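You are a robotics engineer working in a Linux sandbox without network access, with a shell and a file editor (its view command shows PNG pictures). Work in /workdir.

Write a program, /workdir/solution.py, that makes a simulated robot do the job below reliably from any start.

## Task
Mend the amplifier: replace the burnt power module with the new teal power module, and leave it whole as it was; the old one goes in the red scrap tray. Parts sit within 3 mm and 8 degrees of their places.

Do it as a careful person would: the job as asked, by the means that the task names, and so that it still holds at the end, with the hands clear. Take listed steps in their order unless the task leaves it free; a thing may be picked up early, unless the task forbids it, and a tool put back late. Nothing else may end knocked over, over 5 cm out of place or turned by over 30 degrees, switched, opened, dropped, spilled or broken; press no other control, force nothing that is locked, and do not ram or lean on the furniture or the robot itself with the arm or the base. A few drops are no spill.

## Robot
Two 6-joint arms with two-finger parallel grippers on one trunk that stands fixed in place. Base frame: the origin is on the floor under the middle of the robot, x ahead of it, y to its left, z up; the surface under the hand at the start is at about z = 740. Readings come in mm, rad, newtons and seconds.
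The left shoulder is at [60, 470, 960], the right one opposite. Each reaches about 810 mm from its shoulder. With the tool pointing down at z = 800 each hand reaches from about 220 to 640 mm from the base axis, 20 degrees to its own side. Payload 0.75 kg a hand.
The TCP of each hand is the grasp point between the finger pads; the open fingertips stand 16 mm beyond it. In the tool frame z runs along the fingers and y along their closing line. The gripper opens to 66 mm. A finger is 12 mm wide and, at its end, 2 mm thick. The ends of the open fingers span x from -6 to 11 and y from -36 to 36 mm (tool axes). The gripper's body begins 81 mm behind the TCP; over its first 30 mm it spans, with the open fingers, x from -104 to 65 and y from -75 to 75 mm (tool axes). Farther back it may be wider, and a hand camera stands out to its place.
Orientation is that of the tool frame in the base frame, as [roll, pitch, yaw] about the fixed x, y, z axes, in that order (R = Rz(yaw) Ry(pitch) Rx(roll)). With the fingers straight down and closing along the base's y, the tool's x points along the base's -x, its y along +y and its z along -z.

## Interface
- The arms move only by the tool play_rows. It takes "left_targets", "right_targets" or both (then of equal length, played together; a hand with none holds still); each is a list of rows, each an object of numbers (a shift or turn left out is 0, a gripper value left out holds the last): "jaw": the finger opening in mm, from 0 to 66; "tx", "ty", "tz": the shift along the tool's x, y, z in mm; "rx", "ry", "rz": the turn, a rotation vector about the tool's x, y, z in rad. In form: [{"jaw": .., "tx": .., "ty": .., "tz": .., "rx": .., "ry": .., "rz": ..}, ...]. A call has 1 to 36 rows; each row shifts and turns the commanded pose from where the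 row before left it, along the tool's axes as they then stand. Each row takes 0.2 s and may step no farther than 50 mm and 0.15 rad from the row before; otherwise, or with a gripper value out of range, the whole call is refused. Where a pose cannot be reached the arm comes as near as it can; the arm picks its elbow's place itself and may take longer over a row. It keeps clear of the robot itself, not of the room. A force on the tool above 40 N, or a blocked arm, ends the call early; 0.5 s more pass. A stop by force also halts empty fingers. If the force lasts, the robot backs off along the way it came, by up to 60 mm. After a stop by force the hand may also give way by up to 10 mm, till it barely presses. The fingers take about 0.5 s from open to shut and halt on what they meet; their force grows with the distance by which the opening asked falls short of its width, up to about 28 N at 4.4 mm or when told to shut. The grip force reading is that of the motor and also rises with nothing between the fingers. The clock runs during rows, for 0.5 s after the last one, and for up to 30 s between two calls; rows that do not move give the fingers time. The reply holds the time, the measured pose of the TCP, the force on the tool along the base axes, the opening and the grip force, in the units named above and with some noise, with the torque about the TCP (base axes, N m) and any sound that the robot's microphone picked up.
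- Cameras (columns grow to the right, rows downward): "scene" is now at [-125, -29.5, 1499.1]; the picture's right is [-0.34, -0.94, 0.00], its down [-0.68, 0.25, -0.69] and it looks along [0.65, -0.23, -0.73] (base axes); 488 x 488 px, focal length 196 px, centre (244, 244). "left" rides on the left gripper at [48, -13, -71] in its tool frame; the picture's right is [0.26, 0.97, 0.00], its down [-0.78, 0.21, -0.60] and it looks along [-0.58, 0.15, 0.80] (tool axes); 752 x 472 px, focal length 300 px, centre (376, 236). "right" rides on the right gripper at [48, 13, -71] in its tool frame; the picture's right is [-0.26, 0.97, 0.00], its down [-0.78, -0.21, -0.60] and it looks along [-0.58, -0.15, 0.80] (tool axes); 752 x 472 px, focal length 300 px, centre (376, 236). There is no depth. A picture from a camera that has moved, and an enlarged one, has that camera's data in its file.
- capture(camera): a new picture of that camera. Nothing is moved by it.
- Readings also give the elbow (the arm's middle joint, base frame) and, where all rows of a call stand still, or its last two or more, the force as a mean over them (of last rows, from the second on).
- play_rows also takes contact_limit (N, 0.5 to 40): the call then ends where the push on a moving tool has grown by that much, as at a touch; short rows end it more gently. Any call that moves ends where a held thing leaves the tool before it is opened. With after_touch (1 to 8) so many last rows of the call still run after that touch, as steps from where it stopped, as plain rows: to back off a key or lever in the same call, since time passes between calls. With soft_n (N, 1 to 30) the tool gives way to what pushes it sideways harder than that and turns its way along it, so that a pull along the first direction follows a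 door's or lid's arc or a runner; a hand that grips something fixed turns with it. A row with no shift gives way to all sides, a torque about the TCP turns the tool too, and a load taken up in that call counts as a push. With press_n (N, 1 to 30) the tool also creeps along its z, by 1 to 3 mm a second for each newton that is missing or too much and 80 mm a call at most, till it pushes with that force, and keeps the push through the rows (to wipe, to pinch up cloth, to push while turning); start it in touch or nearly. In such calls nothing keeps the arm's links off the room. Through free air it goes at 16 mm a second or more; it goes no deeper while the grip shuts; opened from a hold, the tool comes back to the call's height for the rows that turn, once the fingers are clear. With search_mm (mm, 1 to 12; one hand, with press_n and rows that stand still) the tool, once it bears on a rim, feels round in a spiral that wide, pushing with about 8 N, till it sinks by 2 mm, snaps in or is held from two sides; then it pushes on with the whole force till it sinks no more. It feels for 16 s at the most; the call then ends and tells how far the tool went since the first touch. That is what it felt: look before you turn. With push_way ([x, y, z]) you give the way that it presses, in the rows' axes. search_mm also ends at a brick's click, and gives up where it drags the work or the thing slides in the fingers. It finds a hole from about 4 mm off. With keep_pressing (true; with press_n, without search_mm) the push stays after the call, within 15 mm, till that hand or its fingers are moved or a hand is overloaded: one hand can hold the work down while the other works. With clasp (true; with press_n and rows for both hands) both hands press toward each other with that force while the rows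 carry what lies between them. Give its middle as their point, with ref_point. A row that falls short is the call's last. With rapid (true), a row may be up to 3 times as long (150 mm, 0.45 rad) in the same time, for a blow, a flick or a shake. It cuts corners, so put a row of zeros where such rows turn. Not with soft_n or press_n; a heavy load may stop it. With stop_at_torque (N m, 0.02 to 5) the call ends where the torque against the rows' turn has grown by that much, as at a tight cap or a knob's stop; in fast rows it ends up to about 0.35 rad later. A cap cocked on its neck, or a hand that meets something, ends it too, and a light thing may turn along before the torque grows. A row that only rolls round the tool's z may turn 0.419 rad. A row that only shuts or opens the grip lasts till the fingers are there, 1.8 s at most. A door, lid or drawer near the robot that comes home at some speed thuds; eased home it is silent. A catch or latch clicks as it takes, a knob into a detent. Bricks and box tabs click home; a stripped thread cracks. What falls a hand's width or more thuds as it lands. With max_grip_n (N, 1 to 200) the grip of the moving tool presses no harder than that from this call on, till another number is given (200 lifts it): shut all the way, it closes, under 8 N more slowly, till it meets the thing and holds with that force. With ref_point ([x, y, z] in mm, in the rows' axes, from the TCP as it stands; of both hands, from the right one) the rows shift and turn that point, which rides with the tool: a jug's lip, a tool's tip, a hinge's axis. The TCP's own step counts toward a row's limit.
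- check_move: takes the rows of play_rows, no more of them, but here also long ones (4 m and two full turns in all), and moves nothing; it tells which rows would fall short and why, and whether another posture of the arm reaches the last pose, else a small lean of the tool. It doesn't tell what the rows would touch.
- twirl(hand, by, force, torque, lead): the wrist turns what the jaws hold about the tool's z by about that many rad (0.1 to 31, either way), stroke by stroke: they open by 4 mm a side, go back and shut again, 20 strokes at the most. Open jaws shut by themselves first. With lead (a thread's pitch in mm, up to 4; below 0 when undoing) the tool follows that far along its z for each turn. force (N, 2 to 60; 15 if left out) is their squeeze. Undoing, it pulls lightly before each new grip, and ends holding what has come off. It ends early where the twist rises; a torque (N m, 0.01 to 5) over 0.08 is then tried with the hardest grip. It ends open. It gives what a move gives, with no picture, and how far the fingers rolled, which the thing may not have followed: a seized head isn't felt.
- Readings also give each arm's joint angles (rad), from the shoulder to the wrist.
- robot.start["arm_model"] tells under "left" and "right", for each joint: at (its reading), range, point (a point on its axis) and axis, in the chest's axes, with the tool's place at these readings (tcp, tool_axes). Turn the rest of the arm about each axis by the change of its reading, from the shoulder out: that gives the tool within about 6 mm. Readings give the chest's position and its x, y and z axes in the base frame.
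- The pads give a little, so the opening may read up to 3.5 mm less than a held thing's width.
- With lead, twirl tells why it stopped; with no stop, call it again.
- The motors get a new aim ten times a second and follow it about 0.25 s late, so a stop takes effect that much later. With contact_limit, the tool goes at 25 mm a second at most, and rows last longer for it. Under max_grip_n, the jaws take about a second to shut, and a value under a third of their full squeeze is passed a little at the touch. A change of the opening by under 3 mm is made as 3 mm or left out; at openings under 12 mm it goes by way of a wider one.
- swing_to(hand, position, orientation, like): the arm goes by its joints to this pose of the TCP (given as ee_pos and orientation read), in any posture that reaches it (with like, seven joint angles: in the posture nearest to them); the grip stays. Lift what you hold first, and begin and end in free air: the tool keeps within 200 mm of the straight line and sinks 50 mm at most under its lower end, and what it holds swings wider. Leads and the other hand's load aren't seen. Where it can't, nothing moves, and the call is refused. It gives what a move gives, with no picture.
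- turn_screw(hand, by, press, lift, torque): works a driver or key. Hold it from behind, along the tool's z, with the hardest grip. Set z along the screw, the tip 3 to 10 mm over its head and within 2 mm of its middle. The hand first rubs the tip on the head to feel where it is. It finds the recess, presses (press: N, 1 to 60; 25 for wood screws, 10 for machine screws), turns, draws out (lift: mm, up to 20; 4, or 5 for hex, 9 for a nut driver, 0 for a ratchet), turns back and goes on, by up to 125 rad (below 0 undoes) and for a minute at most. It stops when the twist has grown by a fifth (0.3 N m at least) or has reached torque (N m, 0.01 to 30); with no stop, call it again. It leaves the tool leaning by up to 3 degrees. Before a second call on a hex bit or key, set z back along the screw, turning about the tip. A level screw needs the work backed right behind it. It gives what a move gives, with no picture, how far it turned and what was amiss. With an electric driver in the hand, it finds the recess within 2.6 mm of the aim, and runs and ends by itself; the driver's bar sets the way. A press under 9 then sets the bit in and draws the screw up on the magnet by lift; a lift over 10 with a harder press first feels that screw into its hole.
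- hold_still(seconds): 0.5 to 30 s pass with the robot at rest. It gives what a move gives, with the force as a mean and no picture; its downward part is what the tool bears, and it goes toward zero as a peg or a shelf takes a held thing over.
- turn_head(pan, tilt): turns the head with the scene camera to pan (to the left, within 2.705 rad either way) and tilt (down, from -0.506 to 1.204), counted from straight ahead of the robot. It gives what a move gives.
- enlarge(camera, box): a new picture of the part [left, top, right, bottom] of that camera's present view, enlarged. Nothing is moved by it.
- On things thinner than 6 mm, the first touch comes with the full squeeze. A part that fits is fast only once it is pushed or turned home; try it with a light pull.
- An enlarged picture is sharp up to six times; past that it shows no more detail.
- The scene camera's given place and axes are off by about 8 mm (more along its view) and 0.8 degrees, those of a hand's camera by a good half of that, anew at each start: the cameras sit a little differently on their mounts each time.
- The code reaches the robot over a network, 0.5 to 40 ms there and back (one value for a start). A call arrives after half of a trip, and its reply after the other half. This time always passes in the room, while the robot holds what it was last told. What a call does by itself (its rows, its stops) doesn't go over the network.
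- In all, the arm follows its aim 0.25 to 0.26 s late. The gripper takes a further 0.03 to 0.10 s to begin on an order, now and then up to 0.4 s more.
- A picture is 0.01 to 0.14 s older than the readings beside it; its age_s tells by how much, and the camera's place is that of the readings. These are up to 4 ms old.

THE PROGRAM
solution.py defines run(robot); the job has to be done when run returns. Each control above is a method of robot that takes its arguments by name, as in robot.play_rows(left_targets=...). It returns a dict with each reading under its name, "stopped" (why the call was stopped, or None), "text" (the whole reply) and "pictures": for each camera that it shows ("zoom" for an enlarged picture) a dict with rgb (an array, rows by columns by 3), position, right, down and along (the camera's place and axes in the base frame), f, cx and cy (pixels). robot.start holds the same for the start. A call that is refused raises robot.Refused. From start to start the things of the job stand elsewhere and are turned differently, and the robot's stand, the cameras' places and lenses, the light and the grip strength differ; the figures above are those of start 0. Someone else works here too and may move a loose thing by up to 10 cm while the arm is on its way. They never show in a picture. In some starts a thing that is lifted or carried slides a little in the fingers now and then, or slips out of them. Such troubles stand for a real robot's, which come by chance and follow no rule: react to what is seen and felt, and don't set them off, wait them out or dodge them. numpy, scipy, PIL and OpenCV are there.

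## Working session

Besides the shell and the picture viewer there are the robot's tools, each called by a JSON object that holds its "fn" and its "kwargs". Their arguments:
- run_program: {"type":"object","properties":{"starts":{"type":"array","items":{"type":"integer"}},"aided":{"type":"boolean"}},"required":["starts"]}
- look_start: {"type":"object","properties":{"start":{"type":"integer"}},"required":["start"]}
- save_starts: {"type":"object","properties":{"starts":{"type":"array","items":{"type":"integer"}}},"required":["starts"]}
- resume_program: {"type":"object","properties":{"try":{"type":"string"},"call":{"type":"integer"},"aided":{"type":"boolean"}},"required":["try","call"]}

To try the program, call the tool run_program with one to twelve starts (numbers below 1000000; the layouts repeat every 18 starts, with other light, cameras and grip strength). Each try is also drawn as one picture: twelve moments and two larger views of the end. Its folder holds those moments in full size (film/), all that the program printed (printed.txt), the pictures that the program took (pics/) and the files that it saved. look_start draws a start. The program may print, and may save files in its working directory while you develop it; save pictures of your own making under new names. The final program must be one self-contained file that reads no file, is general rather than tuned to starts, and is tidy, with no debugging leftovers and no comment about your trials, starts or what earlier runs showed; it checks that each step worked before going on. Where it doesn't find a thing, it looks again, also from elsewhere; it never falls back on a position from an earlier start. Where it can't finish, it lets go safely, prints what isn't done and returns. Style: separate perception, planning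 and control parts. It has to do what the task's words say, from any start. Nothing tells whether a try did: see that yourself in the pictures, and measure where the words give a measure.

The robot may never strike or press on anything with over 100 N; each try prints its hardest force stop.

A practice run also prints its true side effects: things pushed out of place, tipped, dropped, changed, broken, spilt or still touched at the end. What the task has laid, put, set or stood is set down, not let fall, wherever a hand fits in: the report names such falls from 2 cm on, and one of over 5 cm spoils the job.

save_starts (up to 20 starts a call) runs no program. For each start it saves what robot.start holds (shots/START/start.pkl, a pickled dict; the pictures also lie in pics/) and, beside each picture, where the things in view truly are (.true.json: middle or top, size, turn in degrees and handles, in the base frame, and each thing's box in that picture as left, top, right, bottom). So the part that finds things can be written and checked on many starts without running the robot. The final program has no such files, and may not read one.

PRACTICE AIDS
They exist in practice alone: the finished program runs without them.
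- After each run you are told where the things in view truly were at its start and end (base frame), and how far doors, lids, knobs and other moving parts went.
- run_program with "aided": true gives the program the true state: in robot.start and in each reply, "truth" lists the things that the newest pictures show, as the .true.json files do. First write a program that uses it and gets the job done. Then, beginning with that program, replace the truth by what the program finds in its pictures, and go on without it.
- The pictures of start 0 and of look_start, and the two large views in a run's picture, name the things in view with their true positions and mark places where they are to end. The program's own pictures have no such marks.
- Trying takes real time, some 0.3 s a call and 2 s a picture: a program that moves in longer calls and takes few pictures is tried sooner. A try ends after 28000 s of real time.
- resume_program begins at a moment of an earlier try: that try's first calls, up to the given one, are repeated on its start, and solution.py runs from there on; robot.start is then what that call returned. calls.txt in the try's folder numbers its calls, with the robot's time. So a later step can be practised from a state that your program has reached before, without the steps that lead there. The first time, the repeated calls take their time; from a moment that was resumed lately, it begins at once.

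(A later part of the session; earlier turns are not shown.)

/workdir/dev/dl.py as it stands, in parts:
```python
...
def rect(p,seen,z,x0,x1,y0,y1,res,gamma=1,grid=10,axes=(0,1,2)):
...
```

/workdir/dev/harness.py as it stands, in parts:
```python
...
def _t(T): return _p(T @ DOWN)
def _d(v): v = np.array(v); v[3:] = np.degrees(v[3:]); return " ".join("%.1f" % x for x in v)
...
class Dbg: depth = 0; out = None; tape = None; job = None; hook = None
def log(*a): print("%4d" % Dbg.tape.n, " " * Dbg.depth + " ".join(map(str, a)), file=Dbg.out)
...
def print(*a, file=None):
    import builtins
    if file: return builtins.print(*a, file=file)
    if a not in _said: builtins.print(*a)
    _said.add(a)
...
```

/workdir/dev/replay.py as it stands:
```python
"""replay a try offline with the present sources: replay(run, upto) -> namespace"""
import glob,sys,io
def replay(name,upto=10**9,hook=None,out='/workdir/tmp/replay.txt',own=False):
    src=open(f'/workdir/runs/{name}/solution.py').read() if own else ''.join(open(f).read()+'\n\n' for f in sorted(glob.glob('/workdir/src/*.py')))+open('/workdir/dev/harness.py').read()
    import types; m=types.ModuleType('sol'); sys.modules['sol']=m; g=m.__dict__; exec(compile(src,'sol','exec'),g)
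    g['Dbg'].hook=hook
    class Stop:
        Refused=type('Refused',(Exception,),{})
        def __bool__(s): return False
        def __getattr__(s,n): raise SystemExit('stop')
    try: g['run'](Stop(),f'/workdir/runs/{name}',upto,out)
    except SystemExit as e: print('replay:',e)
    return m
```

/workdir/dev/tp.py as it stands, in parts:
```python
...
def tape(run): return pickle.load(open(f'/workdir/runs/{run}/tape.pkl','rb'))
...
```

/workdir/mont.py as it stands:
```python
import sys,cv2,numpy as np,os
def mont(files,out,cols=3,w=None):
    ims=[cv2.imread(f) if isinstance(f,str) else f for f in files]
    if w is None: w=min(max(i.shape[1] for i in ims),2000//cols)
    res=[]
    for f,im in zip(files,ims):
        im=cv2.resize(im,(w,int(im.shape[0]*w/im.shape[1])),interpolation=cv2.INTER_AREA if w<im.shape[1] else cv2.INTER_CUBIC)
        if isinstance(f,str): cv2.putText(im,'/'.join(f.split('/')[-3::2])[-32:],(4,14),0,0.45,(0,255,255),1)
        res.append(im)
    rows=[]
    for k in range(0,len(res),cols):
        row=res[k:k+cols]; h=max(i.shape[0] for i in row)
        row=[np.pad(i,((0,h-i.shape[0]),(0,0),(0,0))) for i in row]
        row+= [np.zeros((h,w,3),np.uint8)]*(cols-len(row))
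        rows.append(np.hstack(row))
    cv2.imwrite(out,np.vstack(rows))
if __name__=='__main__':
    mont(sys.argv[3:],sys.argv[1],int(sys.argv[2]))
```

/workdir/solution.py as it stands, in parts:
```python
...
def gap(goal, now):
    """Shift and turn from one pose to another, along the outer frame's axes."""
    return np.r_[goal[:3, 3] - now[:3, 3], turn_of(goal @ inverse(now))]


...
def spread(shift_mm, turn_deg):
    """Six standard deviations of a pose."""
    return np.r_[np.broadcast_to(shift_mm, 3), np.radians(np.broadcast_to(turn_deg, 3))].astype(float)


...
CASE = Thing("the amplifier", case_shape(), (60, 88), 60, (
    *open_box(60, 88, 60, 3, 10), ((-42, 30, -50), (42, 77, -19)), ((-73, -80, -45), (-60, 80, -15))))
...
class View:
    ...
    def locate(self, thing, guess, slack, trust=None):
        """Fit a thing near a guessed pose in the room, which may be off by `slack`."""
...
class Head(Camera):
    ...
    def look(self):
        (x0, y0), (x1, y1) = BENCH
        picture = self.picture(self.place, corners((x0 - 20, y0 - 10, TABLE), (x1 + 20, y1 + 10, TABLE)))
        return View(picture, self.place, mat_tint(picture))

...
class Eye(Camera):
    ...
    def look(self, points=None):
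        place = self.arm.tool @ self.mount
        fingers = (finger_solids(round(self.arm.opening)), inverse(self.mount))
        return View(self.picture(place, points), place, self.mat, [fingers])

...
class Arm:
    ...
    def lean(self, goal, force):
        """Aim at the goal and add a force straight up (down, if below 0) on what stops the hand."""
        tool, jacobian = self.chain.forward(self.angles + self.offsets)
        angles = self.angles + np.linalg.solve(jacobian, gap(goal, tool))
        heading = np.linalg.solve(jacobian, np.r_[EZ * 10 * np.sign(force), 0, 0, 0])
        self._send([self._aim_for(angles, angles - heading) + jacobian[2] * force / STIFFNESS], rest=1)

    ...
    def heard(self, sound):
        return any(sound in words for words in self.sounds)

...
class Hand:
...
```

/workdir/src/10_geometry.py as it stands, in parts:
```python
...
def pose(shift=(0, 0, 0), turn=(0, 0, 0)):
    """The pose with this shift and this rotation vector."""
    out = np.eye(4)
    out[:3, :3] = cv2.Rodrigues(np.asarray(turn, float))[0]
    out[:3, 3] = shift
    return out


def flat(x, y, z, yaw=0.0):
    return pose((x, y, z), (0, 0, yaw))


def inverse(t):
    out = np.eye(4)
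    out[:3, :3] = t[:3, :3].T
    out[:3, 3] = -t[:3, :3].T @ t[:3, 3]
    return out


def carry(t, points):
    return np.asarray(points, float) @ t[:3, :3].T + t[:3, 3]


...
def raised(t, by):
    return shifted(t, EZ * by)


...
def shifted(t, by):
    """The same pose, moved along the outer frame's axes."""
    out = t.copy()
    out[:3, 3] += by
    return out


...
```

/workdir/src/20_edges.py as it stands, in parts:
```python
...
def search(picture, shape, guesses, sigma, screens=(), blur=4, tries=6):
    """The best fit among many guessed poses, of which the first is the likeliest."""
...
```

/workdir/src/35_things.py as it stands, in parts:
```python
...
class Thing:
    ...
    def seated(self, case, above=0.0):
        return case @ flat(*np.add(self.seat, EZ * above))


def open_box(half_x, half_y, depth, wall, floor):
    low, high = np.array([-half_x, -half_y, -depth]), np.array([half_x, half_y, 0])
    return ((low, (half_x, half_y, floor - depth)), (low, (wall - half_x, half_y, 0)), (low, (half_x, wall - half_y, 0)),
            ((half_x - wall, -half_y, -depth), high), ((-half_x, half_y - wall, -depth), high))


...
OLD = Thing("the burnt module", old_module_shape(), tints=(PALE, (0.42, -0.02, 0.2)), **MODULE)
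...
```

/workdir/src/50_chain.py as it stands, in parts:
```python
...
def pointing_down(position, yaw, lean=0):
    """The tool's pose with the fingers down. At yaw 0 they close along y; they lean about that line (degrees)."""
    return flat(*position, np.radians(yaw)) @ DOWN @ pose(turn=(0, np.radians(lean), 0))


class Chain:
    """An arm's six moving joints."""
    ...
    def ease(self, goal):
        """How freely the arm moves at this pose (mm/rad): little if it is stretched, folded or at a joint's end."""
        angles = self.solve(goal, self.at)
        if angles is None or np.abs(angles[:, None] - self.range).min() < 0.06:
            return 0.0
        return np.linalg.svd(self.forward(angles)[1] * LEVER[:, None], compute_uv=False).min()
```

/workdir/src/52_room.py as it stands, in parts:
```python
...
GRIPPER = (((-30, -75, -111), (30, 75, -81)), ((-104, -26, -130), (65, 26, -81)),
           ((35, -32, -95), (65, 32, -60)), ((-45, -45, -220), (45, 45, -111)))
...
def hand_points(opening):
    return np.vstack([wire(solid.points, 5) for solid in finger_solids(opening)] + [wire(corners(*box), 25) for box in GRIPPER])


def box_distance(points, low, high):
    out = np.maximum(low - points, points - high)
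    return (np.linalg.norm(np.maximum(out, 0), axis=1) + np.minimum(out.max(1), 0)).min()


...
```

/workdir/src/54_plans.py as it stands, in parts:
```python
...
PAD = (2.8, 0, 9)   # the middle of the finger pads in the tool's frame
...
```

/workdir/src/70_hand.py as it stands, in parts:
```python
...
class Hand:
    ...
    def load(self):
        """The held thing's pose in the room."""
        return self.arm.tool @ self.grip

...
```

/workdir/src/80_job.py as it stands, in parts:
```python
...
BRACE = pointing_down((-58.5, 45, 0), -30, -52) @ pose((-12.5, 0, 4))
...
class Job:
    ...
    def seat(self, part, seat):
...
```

View /workdir/tmp/m.png

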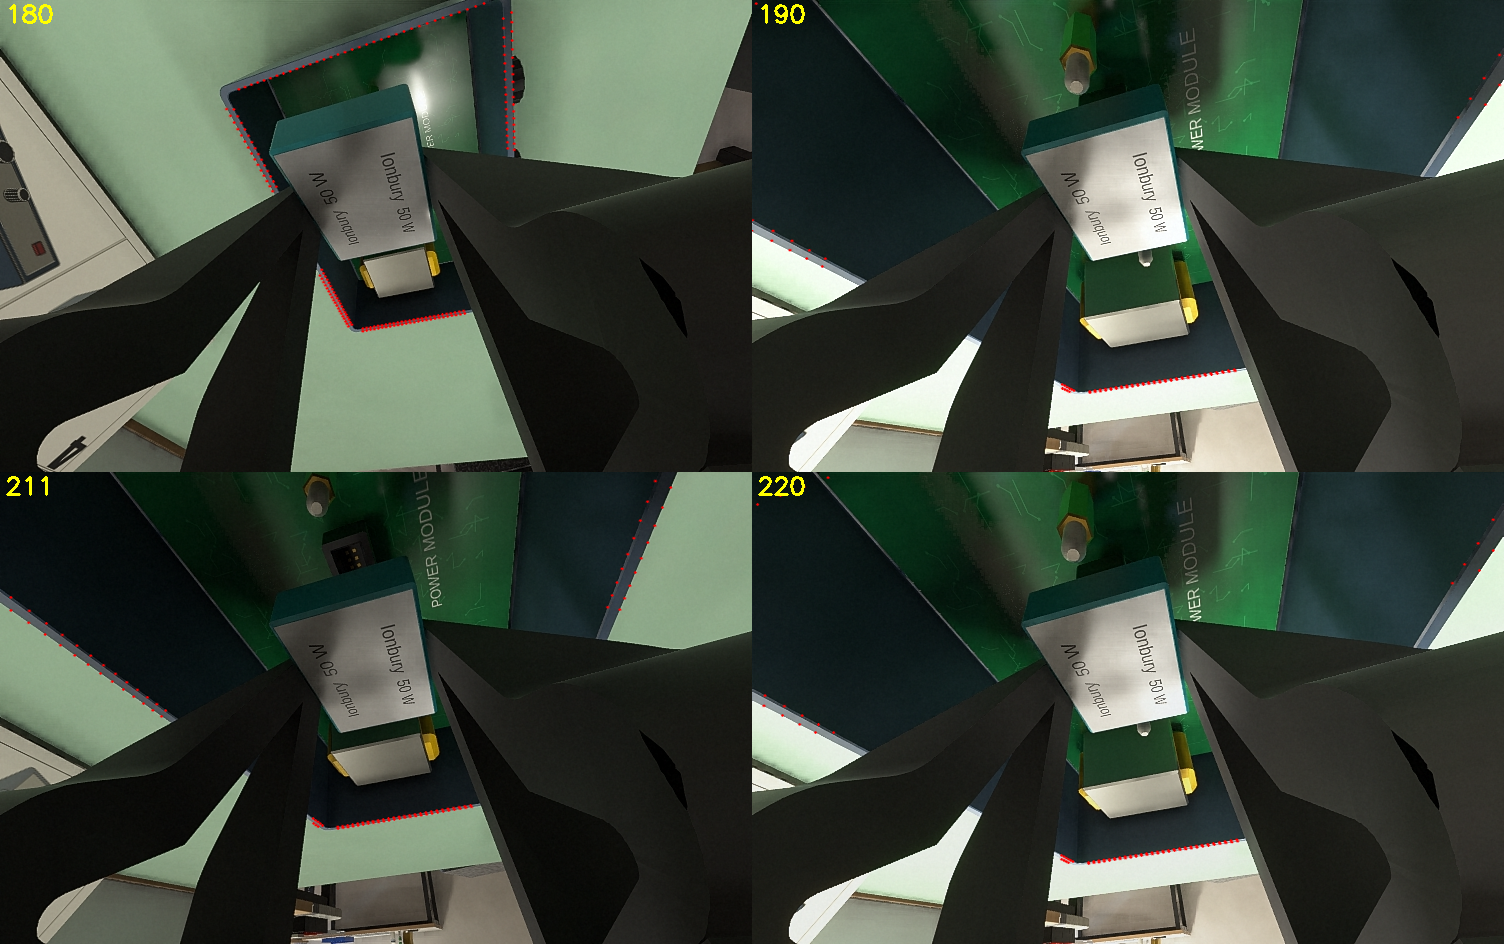

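```bash
cd /workdir && cat > dev/t32.py <<'E'
import re,sys,glob,numpy as np
def P(s): return [float(x) for x in re.search(r'\[(-?[\d.]+) (-?[\d.]+) (-?[\d.]+) y(-?[\d.]+) t(-?[\d.]+)\]',s).groups()]
for d in sorted(sum([glob.glob(f'runs/{a}_*') for a in sys.argv[1:]],[])):
    L=open(d+'/log.txt').read().split('\n'); cur=None
    for i,l in enumerate(L):
        if re.match(r' *\d+ +seat ',l): cur=l.split('seat ')[1].split('[')[0]; est=[]; tool=None
        if cur and 'spot amplifier [' in l: est.append(P(l))
        if cur and ' grip ' in l: load=P(l.split('load')[1]); t0=tool
        if cur and re.search(r'r (settle|glide|lean|jaws)',l): tool=P(l)
        if cur and 'let_go' in l:
            f=re.search(r'lean (\S+)',L[i-1]).group(1)
            tool=P(L[i+2]); seat=np.array(load[:2])+np.array(tool[:2])-t0[:2]
            off=0 if 'lid' in cur else -28
            print(d[5:],cur[:6],'lean%2.0f'%tool[4],'F',f,' '.join('(%4.1f %4.1f)'%(e[0]-off*np.sin(np.radians(e[3]))-seat[0],e[1]+off*np.cos(np.radians(e[3]))-seat[1]) for e in est[-3:])); cur=None
E
python3 dev/t32.py 022 023 024
```

```text
022_start4 new mo lean 0 F -16 (-0.5  1.0) ( 0.4  0.6) ( 0.3  0.2)
022_start4 heat s lean 1 F -16 ( 0.6  2.0) ( 1.1  1.4) ( 1.1  1.3)
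022_start4 lid lean 0 F -8 (-44.4 472.9)
022_start4 lid lean 1 F -10 (-1.5  5.6)
023_start7 new mo lean14 F -16 ( 1.4 -0.3) ( 1.4 -0.1) ( 0.9 -0.2)
023_start7 heat s lean 0 F -13 (-0.9 -0.4) (-0.6 -0.8) (-0.8 -0.1)
023_start7 lid lean 0 F -19 ( 0.5  3.7)
024_start0 new mo lean 0 F -10 ( 0.7  1.4) ( 0.8  2.2) ( 0.7  1.9)
024_start0 heat s lean 0 F -16 ( 0.4  0.0) ( 0.2 -0.3) (-0.1  0.2)
024_start0 lid  lean 0 F -13 ( 0.6  0.5)
024_start1 new mo lean 0 F -13 ( 0.7  1.8) ( 1.0  1.7) ( 1.1  1.6)
024_start1 heat s lean 1 F -16 ( 0.3  0.7) ( 0.2  0.4) ( 0.2  0.4)
024_start1 lid  lean16 F -16 ( 0.0  3.4)
024_start13 new mo lean15 F -8 (-120.7 393.3) (-120.5 388.3) (-120.7 391.3)
024_start13 new mo lean 0 F -10 (-0.6  0.9) (-0.6  0.3) (-0.5  0.8)
024_start13 heat s lean 0 F -19 (-2.4 -1.5) (-2.3 -2.2) (-2.3 -2.3)
024_start13 lid  lean16 F -8 
024_start13 lid  lean15 F -8 
024_start13 lid  lean16 F -8 
024_start13 lid  lean15 F -8 
024_start13 lid  lean15 F -8 
024_start13 lid  lean16 F -8 
024_start13 lid  lean16 F -8 
024_start13 lid  lean15 F -8 
024_start16 new mo lean 1 F -13 ( 0.7  1.0) ( 0.2  3.1) ( 0.5  0.9)
024_start16 heat s lean 0 F -16 ( 1.0  0.1) ( 0.8  0.4) ( 0.4  0.2)
024_start16 lid  lean 0 F -19 ( 0.6  4.8)
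024_start17 new mo lean 0 F -10 (-0.6 -0.3) (-0.6 -0.2) (-0.4 -0.1)
024_start17 heat s lean 1 F -13 ( 0.4  0.9) ( 0.4  0.8) ( 0.4  0.8)
024_start17 lid  lean15 F -8 
024_start17 lid  lean15 F -8 
024_start17 lid  lean14 F -8 
024_start17 lid  lean16 F -8 
024_start17 lid  lean15 F -8 
024_start17 lid  lean15 F -8 
024_start17 lid  lean15 F -8 
024_start17 lid  lean14 F -8 
024_start3 new mo lean15 F -16 (-0.6  0.7) (-0.4  1.0) (-0.5  0.4)
024_start3 heat s lean 0 F -19 (-1.5 -0.1) (-1.3 -0.3) (-1.5 -0.1)
024_start3 lid  lean16 F -8 
024_start8 new mo lean 1 F -16 (-0.5  0.6) (-0.2  0.2) (-0.4  0.4)
024_start8 heat s lean 1 F -13 ( 1.6  1.7) ( 1.7  1.5) ( 1.9  1.7)
024_start8 lid  lean 0 F -19 ( 0.9  5.1)
024_start9 new mo lean 1 F -13 ( 0.2 -0.4) ( 0.3 -0.1) ( 0.1 -0.2)
024_start9 heat s lean 1 F -16 (-0.6 -2.5) (-0.4  0.0) (-0.5  0.3)
024_start9 lid  lean 1 F -19 ( 0.4  0.3)
```

```bash
cd /workdir && for r in runs/024_* runs/022* runs/023_start7; do echo -n "$r: "; awk '/ brace$/{b=1} /end_brace/{if(b){print s; s=""}; b=0} b&&/l lean/{l=$0; sub(/.*miss/,"",l); split(l,a," "); s="L(" a[1] " " a[2] " " a[3] ")"} b&&/r lean/{l=$0; sub(/.*miss/,"",l); split(l,a," "); if($4%6==0||/pop/) s=s " " $4 ":" (-a[3]) "/" a[10] (/pop/?"POP":"")}' $r/log.txt; done; n=$(grep -m1 ' brace$' runs/024_start16/log.txt | awk '{print $1}'); awk -v a=$n '$1>=a && $1<=a+32' runs/024_start16/log.txt | sed -E 's/ +/ /g' | cut -c1-130
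```

```text
runs/024_start0: L(-1.3 1.8 -1.9) 6:1/-9] 12:2.1/18 18:23.3/-5]POP
runs/024_start1: L(0.0 1.3 -3.0) 6:1.7/3 12:2.6/19 16:24/4POP
runs/024_start13: L(0.1 1.8 -3.6) 6:-0.1/-6] 12:0.7/-1 18:19.6/9POP
runs/024_start16: L(-2.5 0.5 -3.1) 6:1/10 12:2.3/4 18:3.7/4 24:5.3/13 30:7.2/1
runs/024_start17: L(-1.0 1.2 -2.9) 6:2/6 8:13.5/-6]POP
runs/024_start3: L(-1.4 0.6 -3.0) 6:0.4/12 12:4.1/-5 14:15.9/4POP
runs/024_start8: L(-0.8 2.5 -4.6) 6:0.1/-2 12:1.3/12 18:18.6/0POP
runs/024_start9: L(-1.2 1.4 -1.3) 6:0.5/3 12:2/-1 16:16.9/2POP
runs/022_start4: L(-0.4 1.7 -2.6) 6:0.6/-2 12:2/4 18:22.8/4POP
runs/023_start7: L(-0.8 1.0 -2.3) 6:1.2/4 12:2.6/4 16:19.6/4POP
 109 r jaws [362.2 -65.5 774.7 y88.7 t0.0] miss F [-2 -3 6] w 31.0
 109 brace
 110 l glide [311.7 8.9 824.4 y-31.6 t51.9] miss 2.2 -1.5 2.8 -0.3 0.1 0.3 F [-4 10 4] w 0.0
 111 l settle [313.0 7.1 824.7 y-31.2 t51.8] miss 0.9 0.3 2.5 -0.2 -0.0 -0.1 F [-4 8 6] w 0.0 True
 112 l glide [314.4 8.2 811.5 y-31.1 t51.6] miss -0.4 -0.7 0.6 -0.3 -0.2 -0.2 F [-3 9 6] w 0.0
 113 l lean -2 [315.5 7.1 810.5 y-30.8 t52.2] miss -1.5 0.3 -3.3 0.3 0.1 -0.3 F [-4 10 10] w 0.0
 114 l lean -6 [316.4 7.0 810.3 y-30.5 t52.5] miss -2.4 0.4 -3.1 0.8 0.2 -0.4 F [-1 4 12] w 0.0
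 115 l lean -10 [316.5 7.0 810.2 y-30.6 t52.7] miss -2.5 0.5 -3.1 0.8 0.3 -0.3 F [-3 2 15] w 0.0
 115 unplug 30
 116 r lean 2 [362.3 -65.7 774.9 y88.6 t0.2] miss -0.1 0.2 -0.2 0.1 -0.1 0.1 F [ -2 -3 -11] w 31.0
 117 r lean 4 [362.3 -65.7 775.1 y88.4 t0.2] miss -0.1 0.2 -0.4 0.1 -0.1 0.3 F [ 2 2 -12] w 31.0
 118 r lean 6 [362.5 -65.7 775.7 y88.4 t0.2] miss -0.2 0.1 -1.0 0.1 -0.1 0.3 F [ 8 10 -7] w 31.0
 119 r lean 8 [362.6 -65.7 775.8 y88.4 t0.2] miss -0.3 0.1 -1.1 0.1 -0.1 0.3 F [ 2 2 -11] w 31.0
 120 r lean 10 [362.6 -65.7 776.7 y88.4 t0.3] miss -0.3 0.2 -2.0 0.1 -0.2 0.3 F [ -4 -5 -12] w 31.0
 121 r lean 12 [363.4 -64.9 777.0 y88.4 t0.1] miss -1.2 -0.6 -2.3 0.0 0.1 0.3 F [ 4 4 -11] w 31.0
 122 r lean 14 [363.6 -64.8 777.4 y88.4 t0.1] miss -1.4 -0.7 -2.7 0.0 0.1 0.3 F [ -2 -3 -14] w 31.0
 123 r lean 16 [364.0 -64.6 778.0 y88.7 t0.2] miss -1.8 -0.9 -3.3 -0.1 0.2 0.0 F [ 4 4 -14] w 31.0
 124 r lean 18 [364.3 -64.5 778.4 y88.6 t0.3] miss -2.0 -1.0 -3.7 -0.2 0.2 0.1 F [ 4 4 -16] w 31.0
 125 r lean 20 [364.5 -64.6 779.2 y88.6 t0.2] miss -2.3 -1.0 -4.5 -0.0 0.2 0.1 F [ -1 -4 -18] w 31.0
 126 r lean 22 [365.1 -64.1 779.5 y88.7 t0.3] miss -2.9 -1.4 -4.8 -0.2 0.3 -0.0 F [ 4 5 -16] w 31.0
 127 r lean 24 [366.3 -63.4 780.0 y89.2 t0.7] miss -4.0 -2.1 -5.3 -0.4 0.6 -0.5 F [ 12 13 -16] w 31.0
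 128 r lean 26 [366.6 -63.3 780.4 y89.3 t0.8] miss -4.3 -2.2 -5.7 -0.5 0.7 -0.6 F [ 5 6 -19] w 31.0
 129 r lean 28 [366.8 -63.1 780.5 y89.3 t0.8] miss -4.6 -2.4 -5.8 -0.5 0.7 -0.6 F [ 6 5 -21] w 31.0
 130 r lean 30 [366.6 -62.9 781.9 y89.4 t0.7] miss -4.4 -2.6 -7.2 -0.5 0.6 -0.7 F [ 2 1 -20] w 31.0
 130 !! unplug Trouble('the burnt module does not come loose')
 130 recover
 130 end_brace
 132 l glide [292.4 75.3 855.5 y-30.8 t52.7] miss -2.0 2.6 -3.4 0.9 0.3 -0.0 F [ 5 -10 -6] w 0.0
 133 l glide [276.3 301.3 998.0 y-0.5 t0.8] miss 3.7 -1.3 2.0 0.1 -0.8 0.5 F [ 1 -2 -7] w 0.0
 134 r glide [365.5 -63.6 840.6 y89.2 t0.3] miss 1.1 0.7 4.3 0.2 -0.3 0.3 F [-1 0 -6] w 31.0
 135 park
 137 r glide [323.9 -348.6 788.1 y0.2 t0.3] miss -1.3 -1.2 -0.3 -0.2 0.3 -0.2 F [0 1 5] w 31.0
 138 grip -0.1 0.2 0.6 0.1 0.5 0.0 load [321.3 -348.6 785.7 y-89.7 t0.9] true(320 -339 776 y-88 t1)
 138 lower_onto [320.0 -350.0 760.3 y-90.0 t0.0]
 139 r settle [323.6 -350.3 782.9 y0.2 t0.6] miss -1.0 0.3 -0.2 -0.1 0.4 -0.2 F [2 0 4] w 31.0 True
 140 r glide [322.1 -350.3 768.0 y0.1 t0.7] miss 0.5 0.3 -0.2 0.1 -0.2 -0.1 F [-1 -2 5] w 31.0
 141 r lean -2 [322.2 -349.6 762.3 y-0.1 t0.5] miss 0.3 -0.4 0.4 -0.1 -0.2 0.1 F [0 1 8] w 31.0
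```

```bash
cd /workdir && cat > dev/t30.py <<'E'
import pickle,sys
t=pickle.load(open(f'runs/{sys.argv[1]}/tape.pkl','rb'))
for n in range(int(sys.argv[2]),int(sys.argv[3])):
    name,kw,r=t[n]
    if name in('capture','enlarge'): continue
    tr=[x for x in r.get('truth') or [] if any(k in x['name'] for k in sys.argv[4:]) and 'centre' in x]
    print(n,r.get('right_ee_pos'),r.get('right_gripper_width'),r.get('heard') or '',*['%s(%.0f %.0f %.0f y%.0f t%.0f)'%(x['name'][:5],*x['centre'],x['yaw'],x['tilt']) for x in tr])
E
python3 dev/t30.py 024_start16 114 136 amplifier burnt | sed 's/ampli([0-9]* -[3-5][0-9][0-9][^)]*)//'; python3 - <<'E'
import pickle
t=pickle.load(open('/workdir/runs/024_start16/tape.pkl','rb'))
print(t[130][2]['truth'])
E
cat runs/024_start16/*.txt | grep -v '^ *[0-9]' | head -20; ls runs/024_start16
```

```text
114 [352.8, -54.7, 778.5] 31.0   burnt(355 -58 762 y-90 t0) ampli(349 -30 770 y-90 t0)
115 [352.9, -54.7, 778.5] 31.0   burnt(355 -58 762 y-90 t0) ampli(349 -30 770 y-90 t0)
116 [352.8, -54.8, 778.8] 31.0   burnt(355 -58 762 y-90 t0) ampli(349 -30 770 y-90 t0)
117 [352.8, -54.8, 779.0] 31.0   burnt(355 -58 762 y-90 t0) ampli(349 -30 770 y-90 t0)
118 [352.9, -54.7, 779.6] 31.0   burnt(355 -58 763 y-90 t0) ampli(349 -30 770 y-90 t0)
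119 [353.0, -54.7, 779.7] 31.0   burnt(355 -58 763 y-90 t0) ampli(349 -30 770 y-90 t0)
120 [353.0, -54.7, 780.6] 31.0   burnt(355 -58 764 y-90 t0) ampli(349 -30 770 y-90 t0)
121 [353.8, -54.0, 780.9] 31.0   burnt(356 -57 764 y-90 t0) ampli(350 -29 770 y-89 t0)
122 [354.0, -53.9, 781.3] 31.0   burnt(356 -57 765 y-90 t0) ampli(350 -29 771 y-89 t1)
123 [354.4, -53.7, 781.9] 31.0   burnt(357 -57 765 y-90 t0) ampli(350 -29 771 y-89 t1)
124 [354.7, -53.6, 782.3] 31.0   burnt(357 -57 765 y-90 t0) ampli(350 -29 771 y-89 t1)
125 [354.9, -53.6, 783.1] 31.0   burnt(357 -57 766 y-90 t0) ampli(350 -29 772 y-88 t2)
126 [355.5, -53.2, 783.4] 31.0   burnt(358 -56 767 y-90 t0) ampli(350 -29 772 y-88 t2)
127 [356.7, -52.5, 783.9] 31.0   burnt(359 -55 767 y-89 t1) ampli(351 -28 772 y-87 t3)
128 [357.0, -52.4, 784.3] 31.0   burnt(359 -55 767 y-89 t1) ampli(351 -28 772 y-87 t3)
129 [357.2, -52.2, 784.4] 31.0   burnt(359 -55 768 y-89 t1) ampli(351 -28 773 y-87 t3)
130 [357.0, -52.0, 785.8] 31.0   burnt(359 -55 769 y-89 t1) ampli(351 -28 773 y-87 t4)
131 [357.6, -51.7, 786.8] 31.0   burnt(360 -54 770 y-89 t1) ampli(353 -26 773 y-87 t2)
132 [363.8, -42.5, 813.0] 31.0 pop  burnt(366 -44 796 y-90 t4) ampli(355 -26 770 y-87 t0)
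133 [364.0, -41.9, 814.1] 31.0   burnt(367 -44 797 y-90 t4) ampli(355 -26 770 y-87 t0)
134 [354.8, -52.3, 844.5] 31.0   burnt(358 -55 828 y-90 t0) ampli(355 -26 770 y-87 t0)
135 [354.9, -52.1, 844.9] 31.0   burnt(358 -55 828 y-90 t0) ampli(355 -26 770 y-87 t0)
[{'name': 'teal power module', 'centre': [456.0, -140.0, 750.0], 'size': [44.0, 32.0, 20.0], 'yaw': -131.0, 'tilt': 0, 'foot_top_z': [740.0, 760.0]}, {'name': 'amplifier lid', 'centre': [370.0, -469.0, 756.0], 'size': [176.0, 120.0, 32.0], 'yaw': -179.0, 'tilt': 0, 'foot_top_z': [740.0, 772.0]}, {'name': 'burnt power module', 'centre': [359.0, -55.0, 769.0], 'size': [44.0, 32.0, 20.0], 'yaw': -89.0, 'tilt': 1, 'foot_top_z': [759.0, 779.0]}, {'name': 'red scrap tray', 'top': [425.0, -300.0, 744.0], 'size': [106.0, 86.0], 'yaw': -90.0}, {'name': 'amplifier', 'centre': [351.0, -28.0, 773.0], 'size': [176.0, 132.0, 60.0], 'yaw': -87.0, 'tilt': 4, 'foot_top_z': [739.0, 808.0]}, {'name': 'module carrier', 'centre': [285.0, -245.0, 746.0], 'size': [70.0, 56.0, 12.0], 'yaw': -90.0, 'tilt': 0, 'foot_top_z': [740.0, 752.0]}, {'name': 'red scrap tray', 'centre': [425.0, -300.0, 753.0], 'size': [120.0, 100.0, 26.0], 'yaw': -90.0, 'tilt': 0, 'foot_top_z': [740.0, 766.0]}, {'name': 'leaflet', 'centre': [665.0, -119.0, 873.0], 'size': [420.0, 193.0, 265.0], 'yaw': -102.0, 'tilt': 0, 'foot_top_z': [740.0, 1005.0]}]
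put the burnt module in the scrap tray: the burnt module does not come loose
The amplifier is mended.
calls.txt
film
film.png
log.txt
pics
printed.txt
solution.py
tape.pkl
```

```bash
cd /workdir && cat > dev/t33.py <<'E'
import pickle,sys,glob,re
for d in sorted(sum([glob.glob(f'runs/{a}_*') for a in sys.argv[1:]],[])):
    L=open(d+'/log.txt').read().split('\n'); t=pickle.load(open(d+'/tape.pkl','rb'))
    k=[i for i,l in enumerate(L) if 'unplug 3' in l or 'unplug 4' in l]
    if not k: continue
    out=[];n0=int(L[k[0]].split()[0]); 
    def tr(n,name): return [x for x in t[n][2]['truth'] if x['name']==name and 'centre' in x][0]
    a0=tr(n0,'amplifier'); m0=tr(n0,'burnt power module')
    for l in L[k[0]+1:]:
        if 'r lean' not in l: break
        n=int(l.split()[0]); a=tr(n,'amplifier'); m=tr(n,'burnt power module')
        out.append('%s:F%.0f/%.0f a%d,t%d m%d'%(l.split()[3],t[n][2]['right_contact_force'][2],t[n][2]['left_contact_force'][2],a['centre'][2]-770,a['tilt'],m['centre'][2]-762))
    print(d[5:],a0['centre'][0],' | '.join(out[-5:]),'end',[a['centre'][i]-a0['centre'][i] for i in (0,1)],a['yaw']-a0['yaw'])
E
python3 dev/t33.py 022 023 024; ls dev
```

```text
022_start4 399.0 10:F-14/15 a0,t0 m1 | 12:F-14/14 a0,t0 m2 | 14:F-14/14 a0,t0 m3 | 16:F-15/14 a0,t0 m3 | 18:F-5/11 a0,t0 m23 end [2.0, 1.0] 1.0
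023_start7 399.0 8:F-13/15 a0,t0 m2 | 10:F-14/14 a0,t0 m2 | 12:F-14/15 a0,t0 m3 | 14:F-15/13 a0,t0 m3 | 16:F-5/12 a0,t0 m20 end [1.0, 0.0] 0.0
024_start0 448.0 10:F-12/15 a0,t0 m2 | 12:F-11/14 a0,t0 m2 | 14:F-15/15 a0,t0 m3 | 16:F-9/12 a0,t0 m3 | 18:F-5/14 a0,t0 m23 end [1.0, 0.0] 0.0
024_start1 449.0 8:F-12/13 a0,t0 m2 | 10:F-13/12 a0,t0 m2 | 12:F-13/12 a0,t0 m3 | 14:F-16/14 a0,t1 m3 | 16:F-6/11 a0,t0 m24 end [2.0, 1.0] 1.0
024_start13 450.0 10:F-11/16 a0,t0 m1 | 12:F-12/17 a0,t0 m1 | 14:F-8/15 a0,t0 m4 | 16:F-10/15 a0,t0 m5 | 18:F-5/15 a0,t0 m20 end [1.0, 0.0] 0.0
024_start16 349.0 22:F-16/15 a2,t2 m5 | 24:F-16/12 a2,t3 m5 | 26:F-19/15 a2,t3 m5 | 28:F-21/14 a3,t3 m6 | 30:F-20/15 a3,t4 m7 end [2.0, 2.0] 3.0
024_start17 449.0 2:F-10/15 a0,t0 m2 | 4:F-11/12 a0,t0 m2 | 6:F-12/14 a0,t0 m2 | 8:F-6/12 a0,t0 m14 end [1.0, 0.0] 0.0
024_start3 451.0 6:F-11/15 a0,t0 m1 | 8:F-12/16 a0,t0 m3 | 10:F-8/14 a0,t0 m4 | 12:F-10/15 a0,t0 m5 | 14:F-6/15 a0,t0 m16 end [0.0, 0.0] 0.0
024_start8 400.0 10:F-13/16 a0,t0 m1 | 12:F-12/15 a0,t0 m1 | 14:F-14/16 a0,t0 m2 | 16:F-14/16 a0,t0 m3 | 18:F-6/14 a0,t0 m19 end [1.0, 0.0] 1.0
024_start9 349.0 8:F-13/17 a0,t0 m1 | 10:F-14/16 a0,t0 m1 | 12:F-14/17 a0,t0 m2 | 14:F-15/14 a0,t0 m3 | 16:F-6/14 a0,t0 m17 end [1.0, 0.0] 1.0
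L.sh
__pycache__
a1.py
a2.py
dl.py
e1.py
e10.py
e11.py
e2.py
e3.py
e4.py
e5.py
e6.py
e7.py
e8.py
e9.py
fing.py
harness.py
ortho.py
rec.py
replay.py
sub.py
t1.py
t10.py
t11.py
t12.py
t13.py
t14.py
t15.py
t16.py
t17.py
t18.py
t19.py
t2.py
t20.py
t21.py
t22.py
t23.py
t24.py
t3.py
t30.py
t31.py
t32.py
t33.py
t4.py
t5.py
t6.py
t7.py
t8.py
t9.py
tp.py
xl.py
```

```bash
cd /workdir && cat > build.py <<'E'
import glob,sys,os
src=''.join(open(f).read().rstrip('\n')+'\n\n\n' for f in sorted(glob.glob('/workdir/src/*.py'))).rstrip('\n')+'\n'
if 'clean' not in sys.argv:
    if os.environ.get('EXTRA'): src+=open(os.environ['EXTRA']).read()
    src+=open('/workdir/dev/harness.py').read()
    if len(sys.argv)>2: src+=f'\nRESUME=("/workdir/runs/{sys.argv[1]}",{sys.argv[2]})\n'
open('/workdir/solution.py','w').write(src)
E
cat > dev/x1.py <<'E'
def _unplug(self, limit):
    start = self.arm.tool
    self.arm.sounds.clear()
    was = self.room.poses[CASE]; first=None
    for force in range(0, limit + 1, 2):
        if force: self.arm.lean(start, force)
        if limit > 20:
            fit = self.look(CASE).locate(CASE, was, spread(1.5, 1), spread(8, 6))
            was = fit.pose; first = was if first is None else first
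            log("case", _d(gap(was, first)), round(fit.share, 2), fit.count, "left", _t(Dbg.job.left.arm.tool))
        if self.arm.heard("pop") or self.arm.tool[2, 3] > start[2, 3] + 8:
            break
    if limit > 20: raise SystemExit
    return start
Hand.unplug = _unplug
E
EXTRA=dev/x1.py python3 build.py 024_start16 115; sed -n 110,118p runs/024_start16/calls.txt | cut -c1-100
```

```text
110 128.9 s play_rows
111 129.9 s play_rows
112 131.2 s play_rows
113 132.2 s play_rows
114 133.1 s play_rows
115 134.1 s play_rows
116 135.0 s play_rows
117 136.0 s play_rows
118 136.9 s play_rows
```

{"fn": "resume_program", "kwargs": {"try": "024_start16", "call": 115, "aided": true}}

```text
start 16: the program ran to its end; ended at 163 s after 31 calls; force stops 0; side effects: amp burnt is still touched; amp case is still touched; picture: runs/025_start16/film.png
truly, at the start (base frame, mm): teal power module middle [456.0, -140.0, 750.0], turned -131.0 degrees; amplifier lid middle [355.0, -30.0, 810.0], turned -90.0 degrees; red scrap tray top [425.0, -300.0, 744.0], turned -90.0 degrees; red scrap tray middle [425.0, -300.0, 753.0], turned -90.0 degrees; amplifier middle [349.0, -30.0, 770.0], turned -90.0 degrees; module carrier middle [285.0, -245.0, 746.0], turned -90.0 degrees; leaflet middle [665.0, -119.0, 873.0], turned -102.0 degrees
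truly, at the end (base frame, mm): teal power module middle [456.0, -140.0, 750.0], turned -131.0 degrees; amplifier lid middle [370.0, -469.0, 756.0], turned -179.0 degrees; burnt power module middle [360.0, -55.0, 770.0], turned -89.0 degrees; red scrap tray top [425.0, -300.0, 744.0], turned -90.0 degrees; amplifier middle [351.0, -27.0, 773.0], turned -87.0 degrees; module carrier middle [285.0, -245.0, 746.0], turned -90.0 degrees; red scrap tray middle [425.0, -300.0, 753.0], turned -90.0 degrees; leaflet middle [665.0, -119.0, 873.0], turned -102.0 degrees
```

```bash
cd /workdir && awk '$1>=115' runs/025_start16/log.txt | grep -E 'case|!!' | cut -c1-120
```

```text
 116     case 0.0 0.0 0.0 0.0 0.0 0.0 0.43 16 left [316.5 7.0 810.2 y-30.6 t52.7]
 118     case -0.8 1.3 -0.5 -0.3 1.1 2.4 0.35 23 left [316.5 7.0 810.2 y-30.6 t52.7]
 120     case -0.4 7.2 -0.4 -1.2 0.3 -1.0 0.52 29 left [316.5 7.0 810.2 y-30.6 t52.7]
 122     case -1.0 7.5 -0.5 -1.1 -0.1 -0.8 0.55 39 left [316.5 7.0 810.2 y-30.6 t52.7]
 124     case 0.2 9.1 -0.7 -1.4 -0.5 -2.3 0.56 41 left [316.5 7.0 810.2 y-30.6 t52.7]
 126     case 1.2 9.6 -0.8 -1.3 -1.0 -3.5 0.51 45 left [316.5 7.0 810.2 y-30.6 t52.7]
 128     case 0.8 10.3 0.4 -1.9 -1.2 -3.4 0.58 47 left [316.5 7.0 810.2 y-30.6 t52.7]
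 130     case -0.5 9.8 1.0 -1.9 -1.4 -1.9 0.55 51 left [316.5 7.0 810.2 y-30.6 t52.7]
 132     case -0.7 10.1 1.1 -1.8 -1.7 -1.6 0.55 54 left [316.5 7.0 810.2 y-30.6 t52.7]
 134     case 0.5 2.2 1.5 -0.8 -1.6 0.2 0.53 55 left [316.5 7.0 810.2 y-30.6 t52.7]
 136     case -0.6 3.7 1.6 -0.2 -2.1 0.2 0.67 51 left [316.5 7.0 810.2 y-30.6 t52.7]
 138     case -0.3 5.3 2.3 -0.7 -2.7 0.6 0.67 50 left [316.5 7.0 810.2 y-30.6 t52.7]
 140     case 0.4 1.3 3.4 -0.1 -3.3 0.6 0.66 46 left [316.5 7.0 810.2 y-30.6 t52.7]
 142     case -0.1 1.6 3.2 0.2 -3.9 0.4 0.65 49 left [316.5 7.0 810.2 y-30.6 t52.7]
 144     case -0.3 1.0 3.4 0.3 -4.0 0.7 0.63 51 left [316.5 7.0 810.2 y-30.6 t52.7]
 146     case -0.2 6.1 3.7 -0.8 -4.0 1.8 0.68 62 left [316.5 7.0 810.2 y-30.6 t52.7]
```

```bash
cd /workdir && cat > dev/t34.py <<'E'
import sys,cv2,numpy as np
from replay import replay
from mont import mont
import dl
ims=[]
def hook(v,thing,r):
    m=sys.modules['sol']; n=m.Dbg.tape.n
    if thing.name=='the amplifier' and r is not None and len(ims)<6:
        seen=dl.inverse(v.place)@r
        im=dl.rect(v.picture,seen,-19,-70,70,-10,100,0.25,gamma=0.7); cv2.putText(im,str(n),(300,522),0,.8,(0,255,255),2); ims.append(im)
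replay(sys.argv[1],110,hook,own=True)
mont(ims,'tmp/m.png',3,440)
E
PYTHONPATH=$PYTHONPATH:dev:. python3 dev/t34.py 024_start8
```

```text
replay: stop
```

View /workdir/tmp/m.png

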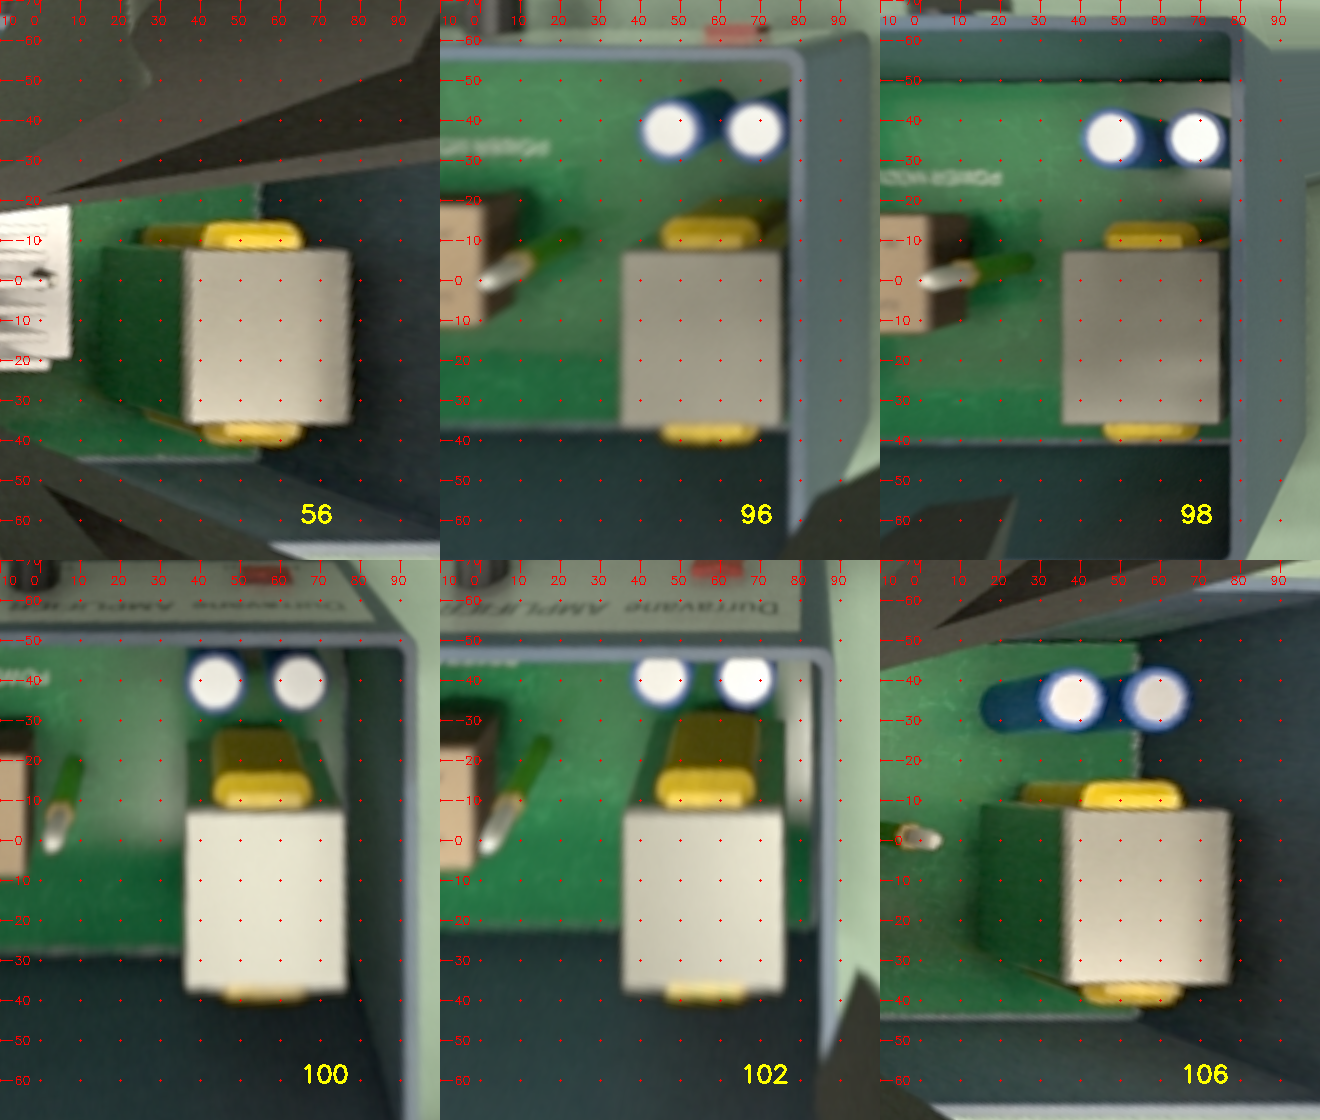

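```bash
cd /workdir && cat > dev/t35.py <<'E'
from dl import *
st=pickle.load(open('runs/024_start16/tape.pkl','rb'))[0][2]
L=Chain(st['arm_model']['left'],np.round(st['chest position'])); R=Chain(st['arm_model']['right'],np.round(st['chest position']))
rim=open_box(60,88,60,3,10)[1:]
mod=OLD.seated(np.eye(4))
rights={f'{y}/{l}':mod@pointing_down((0,0,OLD.grasp-PAD[2]),y,l)@pose(np.negative(PAD)) for y,l in((90,0),(90,-15),(90,15),(-90,0),(-90,15),(-90,-15))}
for k,r in rights.items(): print(k,r[:3,2].round(2),[round(R.ease(flat(x,-30,800)@r)) for x in(355,405,455)])
def dist(a,b,oa,ob):
    pa=carry(inverse(b)@a,hand_points(oa)); pb=carry(inverse(a)@b,hand_points(ob))
    fa,fb=carry(a,hand_points(oa)),carry(b,hand_points(ob))
    from scipy.spatial import cKDTree
    return min(min(box_distance(p,*box) for box in GRIPPER for p in(pa,pb)),cKDTree(fa).query(fb)[0].min())
for tip in((0,48),):
  for h in(0,-15,-30,-45,-60,-75,-90):
    for l in(-40,-46,-52,-58):
        T=pointing_down((*tip,-18.3),h,l)@pose((2.7,0,-16.6))
        pts=carry(T,hand_points(0)); c=min(box_distance(pts,*b) for b in rim)
        if c<3: continue
        print(tip,h,l,'rim %.0f low %.0f'%(c,pts[:,2].min()),[round(L.ease(flat(x,-30,800)@T)) for x in(355,405,455)],' '.join('%s:%.0f'%(k,min(dist(T,raised(r,z),0,31) for z in(0,12,25))) for k,r in rights.items()))
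print('old',dist(BRACE,rights['90/0'],0,31),dist(BRACE,raised(rights['90/0'],25),0,31))
E
PYTHONPATH=$PYTHONPATH:dev:. python3 dev/t35.py
```

```text
90/0 [ 0.  0. -1.] [45, 40, 31]
90/-15 [ 0.    0.26 -0.97] [38, 42, 40]
90/15 [-0.   -0.26 -0.97] [38, 27, 0]
-90/0 [ 0.  0. -1.] [46, 41, 32]
-90/15 [-0.    0.26 -0.97] [37, 41, 40]
-90/-15 [ 0.   -0.26 -0.97] [39, 29, 0]
(0, 48) 0 -40 rim 5 low -25 [38, 36, 35] 90/0:-22 90/-15:-23 90/15:-44 -90/0:-14 -90/15:-2 -90/-15:-39
old 14.712071725403682 13.14421162630955
```

```bash
cd /workdir && python3 - <<'E'
s=open('dev/t35.py').read()
a=s.index('for tip in'); b=s.index("print('old'")
s=s[:a]+'''out=[]
for tip in((-2,44),(-2,56),(-2,68)):
  for h in range(-100,41,15):
   for l in(20,28,36,44,52):
    for roll in(0,45,-45,90,-90,180):
        T=pointing_down((0,0,0),h,-l)@flat(0,0,0,np.radians(roll)); P=carry(T,hand_points(0)); near=P[np.linalg.norm(P,axis=1)<20]
        T=shifted(T,np.array((*tip,-18.3))-near[near[:,2].argmin()])
        pts=carry(T,hand_points(0)); c=min(box_distance(pts,*b) for b in rim)
        if c<5 or pts[:,2].min()<-40: continue
        ds={k:min(dist(T,raised(r,z),0,31) for z in(0,25)) for k,r in rights.items() if k in('90/0','90/-15','-90/0','-90/15')}
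        if max(ds.values())<8: continue
        e=[round(L.ease(flat(x,-30,800)@T)) for x in(355,405,455)]
        if min(e)>12: out.append((tip,h,l,roll,round(c),e,ds))
for k in('90/0','90/-15','-90/0','-90/15'):
    print(k)
    for o in sorted(out,key=lambda o:-o[6][k])[:7]: print('  ',*o[:6],[round(v) for v in o[6].values()])
'''+s[b:]
open('dev/t35.py','w').write(s)
E
PYTHONPATH=$PYTHONPATH:dev:. python3 dev/t35.py
```

```text
90/0 [ 0.  0. -1.] [45, 40, 31]
90/-15 [ 0.    0.26 -0.97] [38, 42, 40]
90/15 [-0.   -0.26 -0.97] [38, 27, 0]
-90/0 [ 0.  0. -1.] [46, 41, 32]
-90/15 [-0.    0.26 -0.97] [37, 41, 40]
-90/-15 [ 0.   -0.26 -0.97] [39, 29, 0]
90/0
   (-2, 44) -85 44 0 6 [18, 22, 26] [-16, -14, -2, 29]
   (-2, 56) -85 28 -90 5 [25, 30, 35] [-19, -13, -2, 23]
   (-2, 44) -85 36 0 12 [20, 25, 30] [-20, -18, -16, 8]
   (-2, 44) -25 36 0 11 [22, 22, 23] [-20, -20, -17, 8]
   (-2, 56) -40 28 -90 7 [21, 23, 27] [-21, -17, -18, 10]
   (-2, 44) -25 44 0 6 [21, 19, 17] [-21, -17, -10, 18]
   (-2, 44) -100 36 180 6 [29, 34, 36] [-22, -10, -5, 17]
90/-15
   (-2, 44) -100 36 180 6 [29, 34, 36] [-22, -10, -5, 17]
   (-2, 44) -85 36 180 8 [19, 24, 29] [-23, -10, -1, 19]
   (-2, 56) -85 28 180 5 [25, 30, 35] [-23, -10, -3, 16]
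   (-2, 44) -85 28 -45 6 [27, 32, 36] [-24, -13, -9, 9]
   (-2, 56) -85 28 -90 5 [25, 30, 35] [-19, -13, -2, 23]
   (-2, 44) -85 44 0 6 [18, 22, 26] [-16, -14, -2, 29]
   (-2, 44) -85 28 45 7 [26, 31, 36] [-24, -15, -7, 12]
-90/0
   (-2, 44) -85 36 180 8 [19, 24, 29] [-23, -10, -1, 19]
   (-2, 56) -85 28 -90 5 [25, 30, 35] [-19, -13, -2, 23]
   (-2, 44) -85 44 0 6 [18, 22, 26] [-16, -14, -2, 29]
   (-2, 56) -85 28 180 5 [25, 30, 35] [-23, -10, -3, 16]
   (-2, 44) -100 44 0 6 [29, 33, 35] [-23, -16, -3, 26]
   (-2, 44) -100 36 180 6 [29, 34, 36] [-22, -10, -5, 17]
   (-2, 44) -85 28 45 7 [26, 31, 36] [-24, -15, -7, 12]
-90/15
   (-2, 44) -85 44 0 6 [18, 22, 26] [-16, -14, -2, 29]
   (-2, 44) -100 44 0 6 [29, 33, 35] [-23, -16, -3, 26]
   (-2, 56) -85 28 -90 5 [25, 30, 35] [-19, -13, -2, 23]
   (-2, 44) -85 36 180 8 [19, 24, 29] [-23, -10, -1, 19]
   (-2, 44) -25 44 0 6 [21, 19, 17] [-21, -17, -10, 18]
   (-2, 44) -100 36 180 6 [29, 34, 36] [-22, -10, -5, 17]
   (-2, 56) -85 28 180 5 [25, 30, 35] [-23, -10, -3, 16]
old 14.712071725403682 13.14421162630955
```

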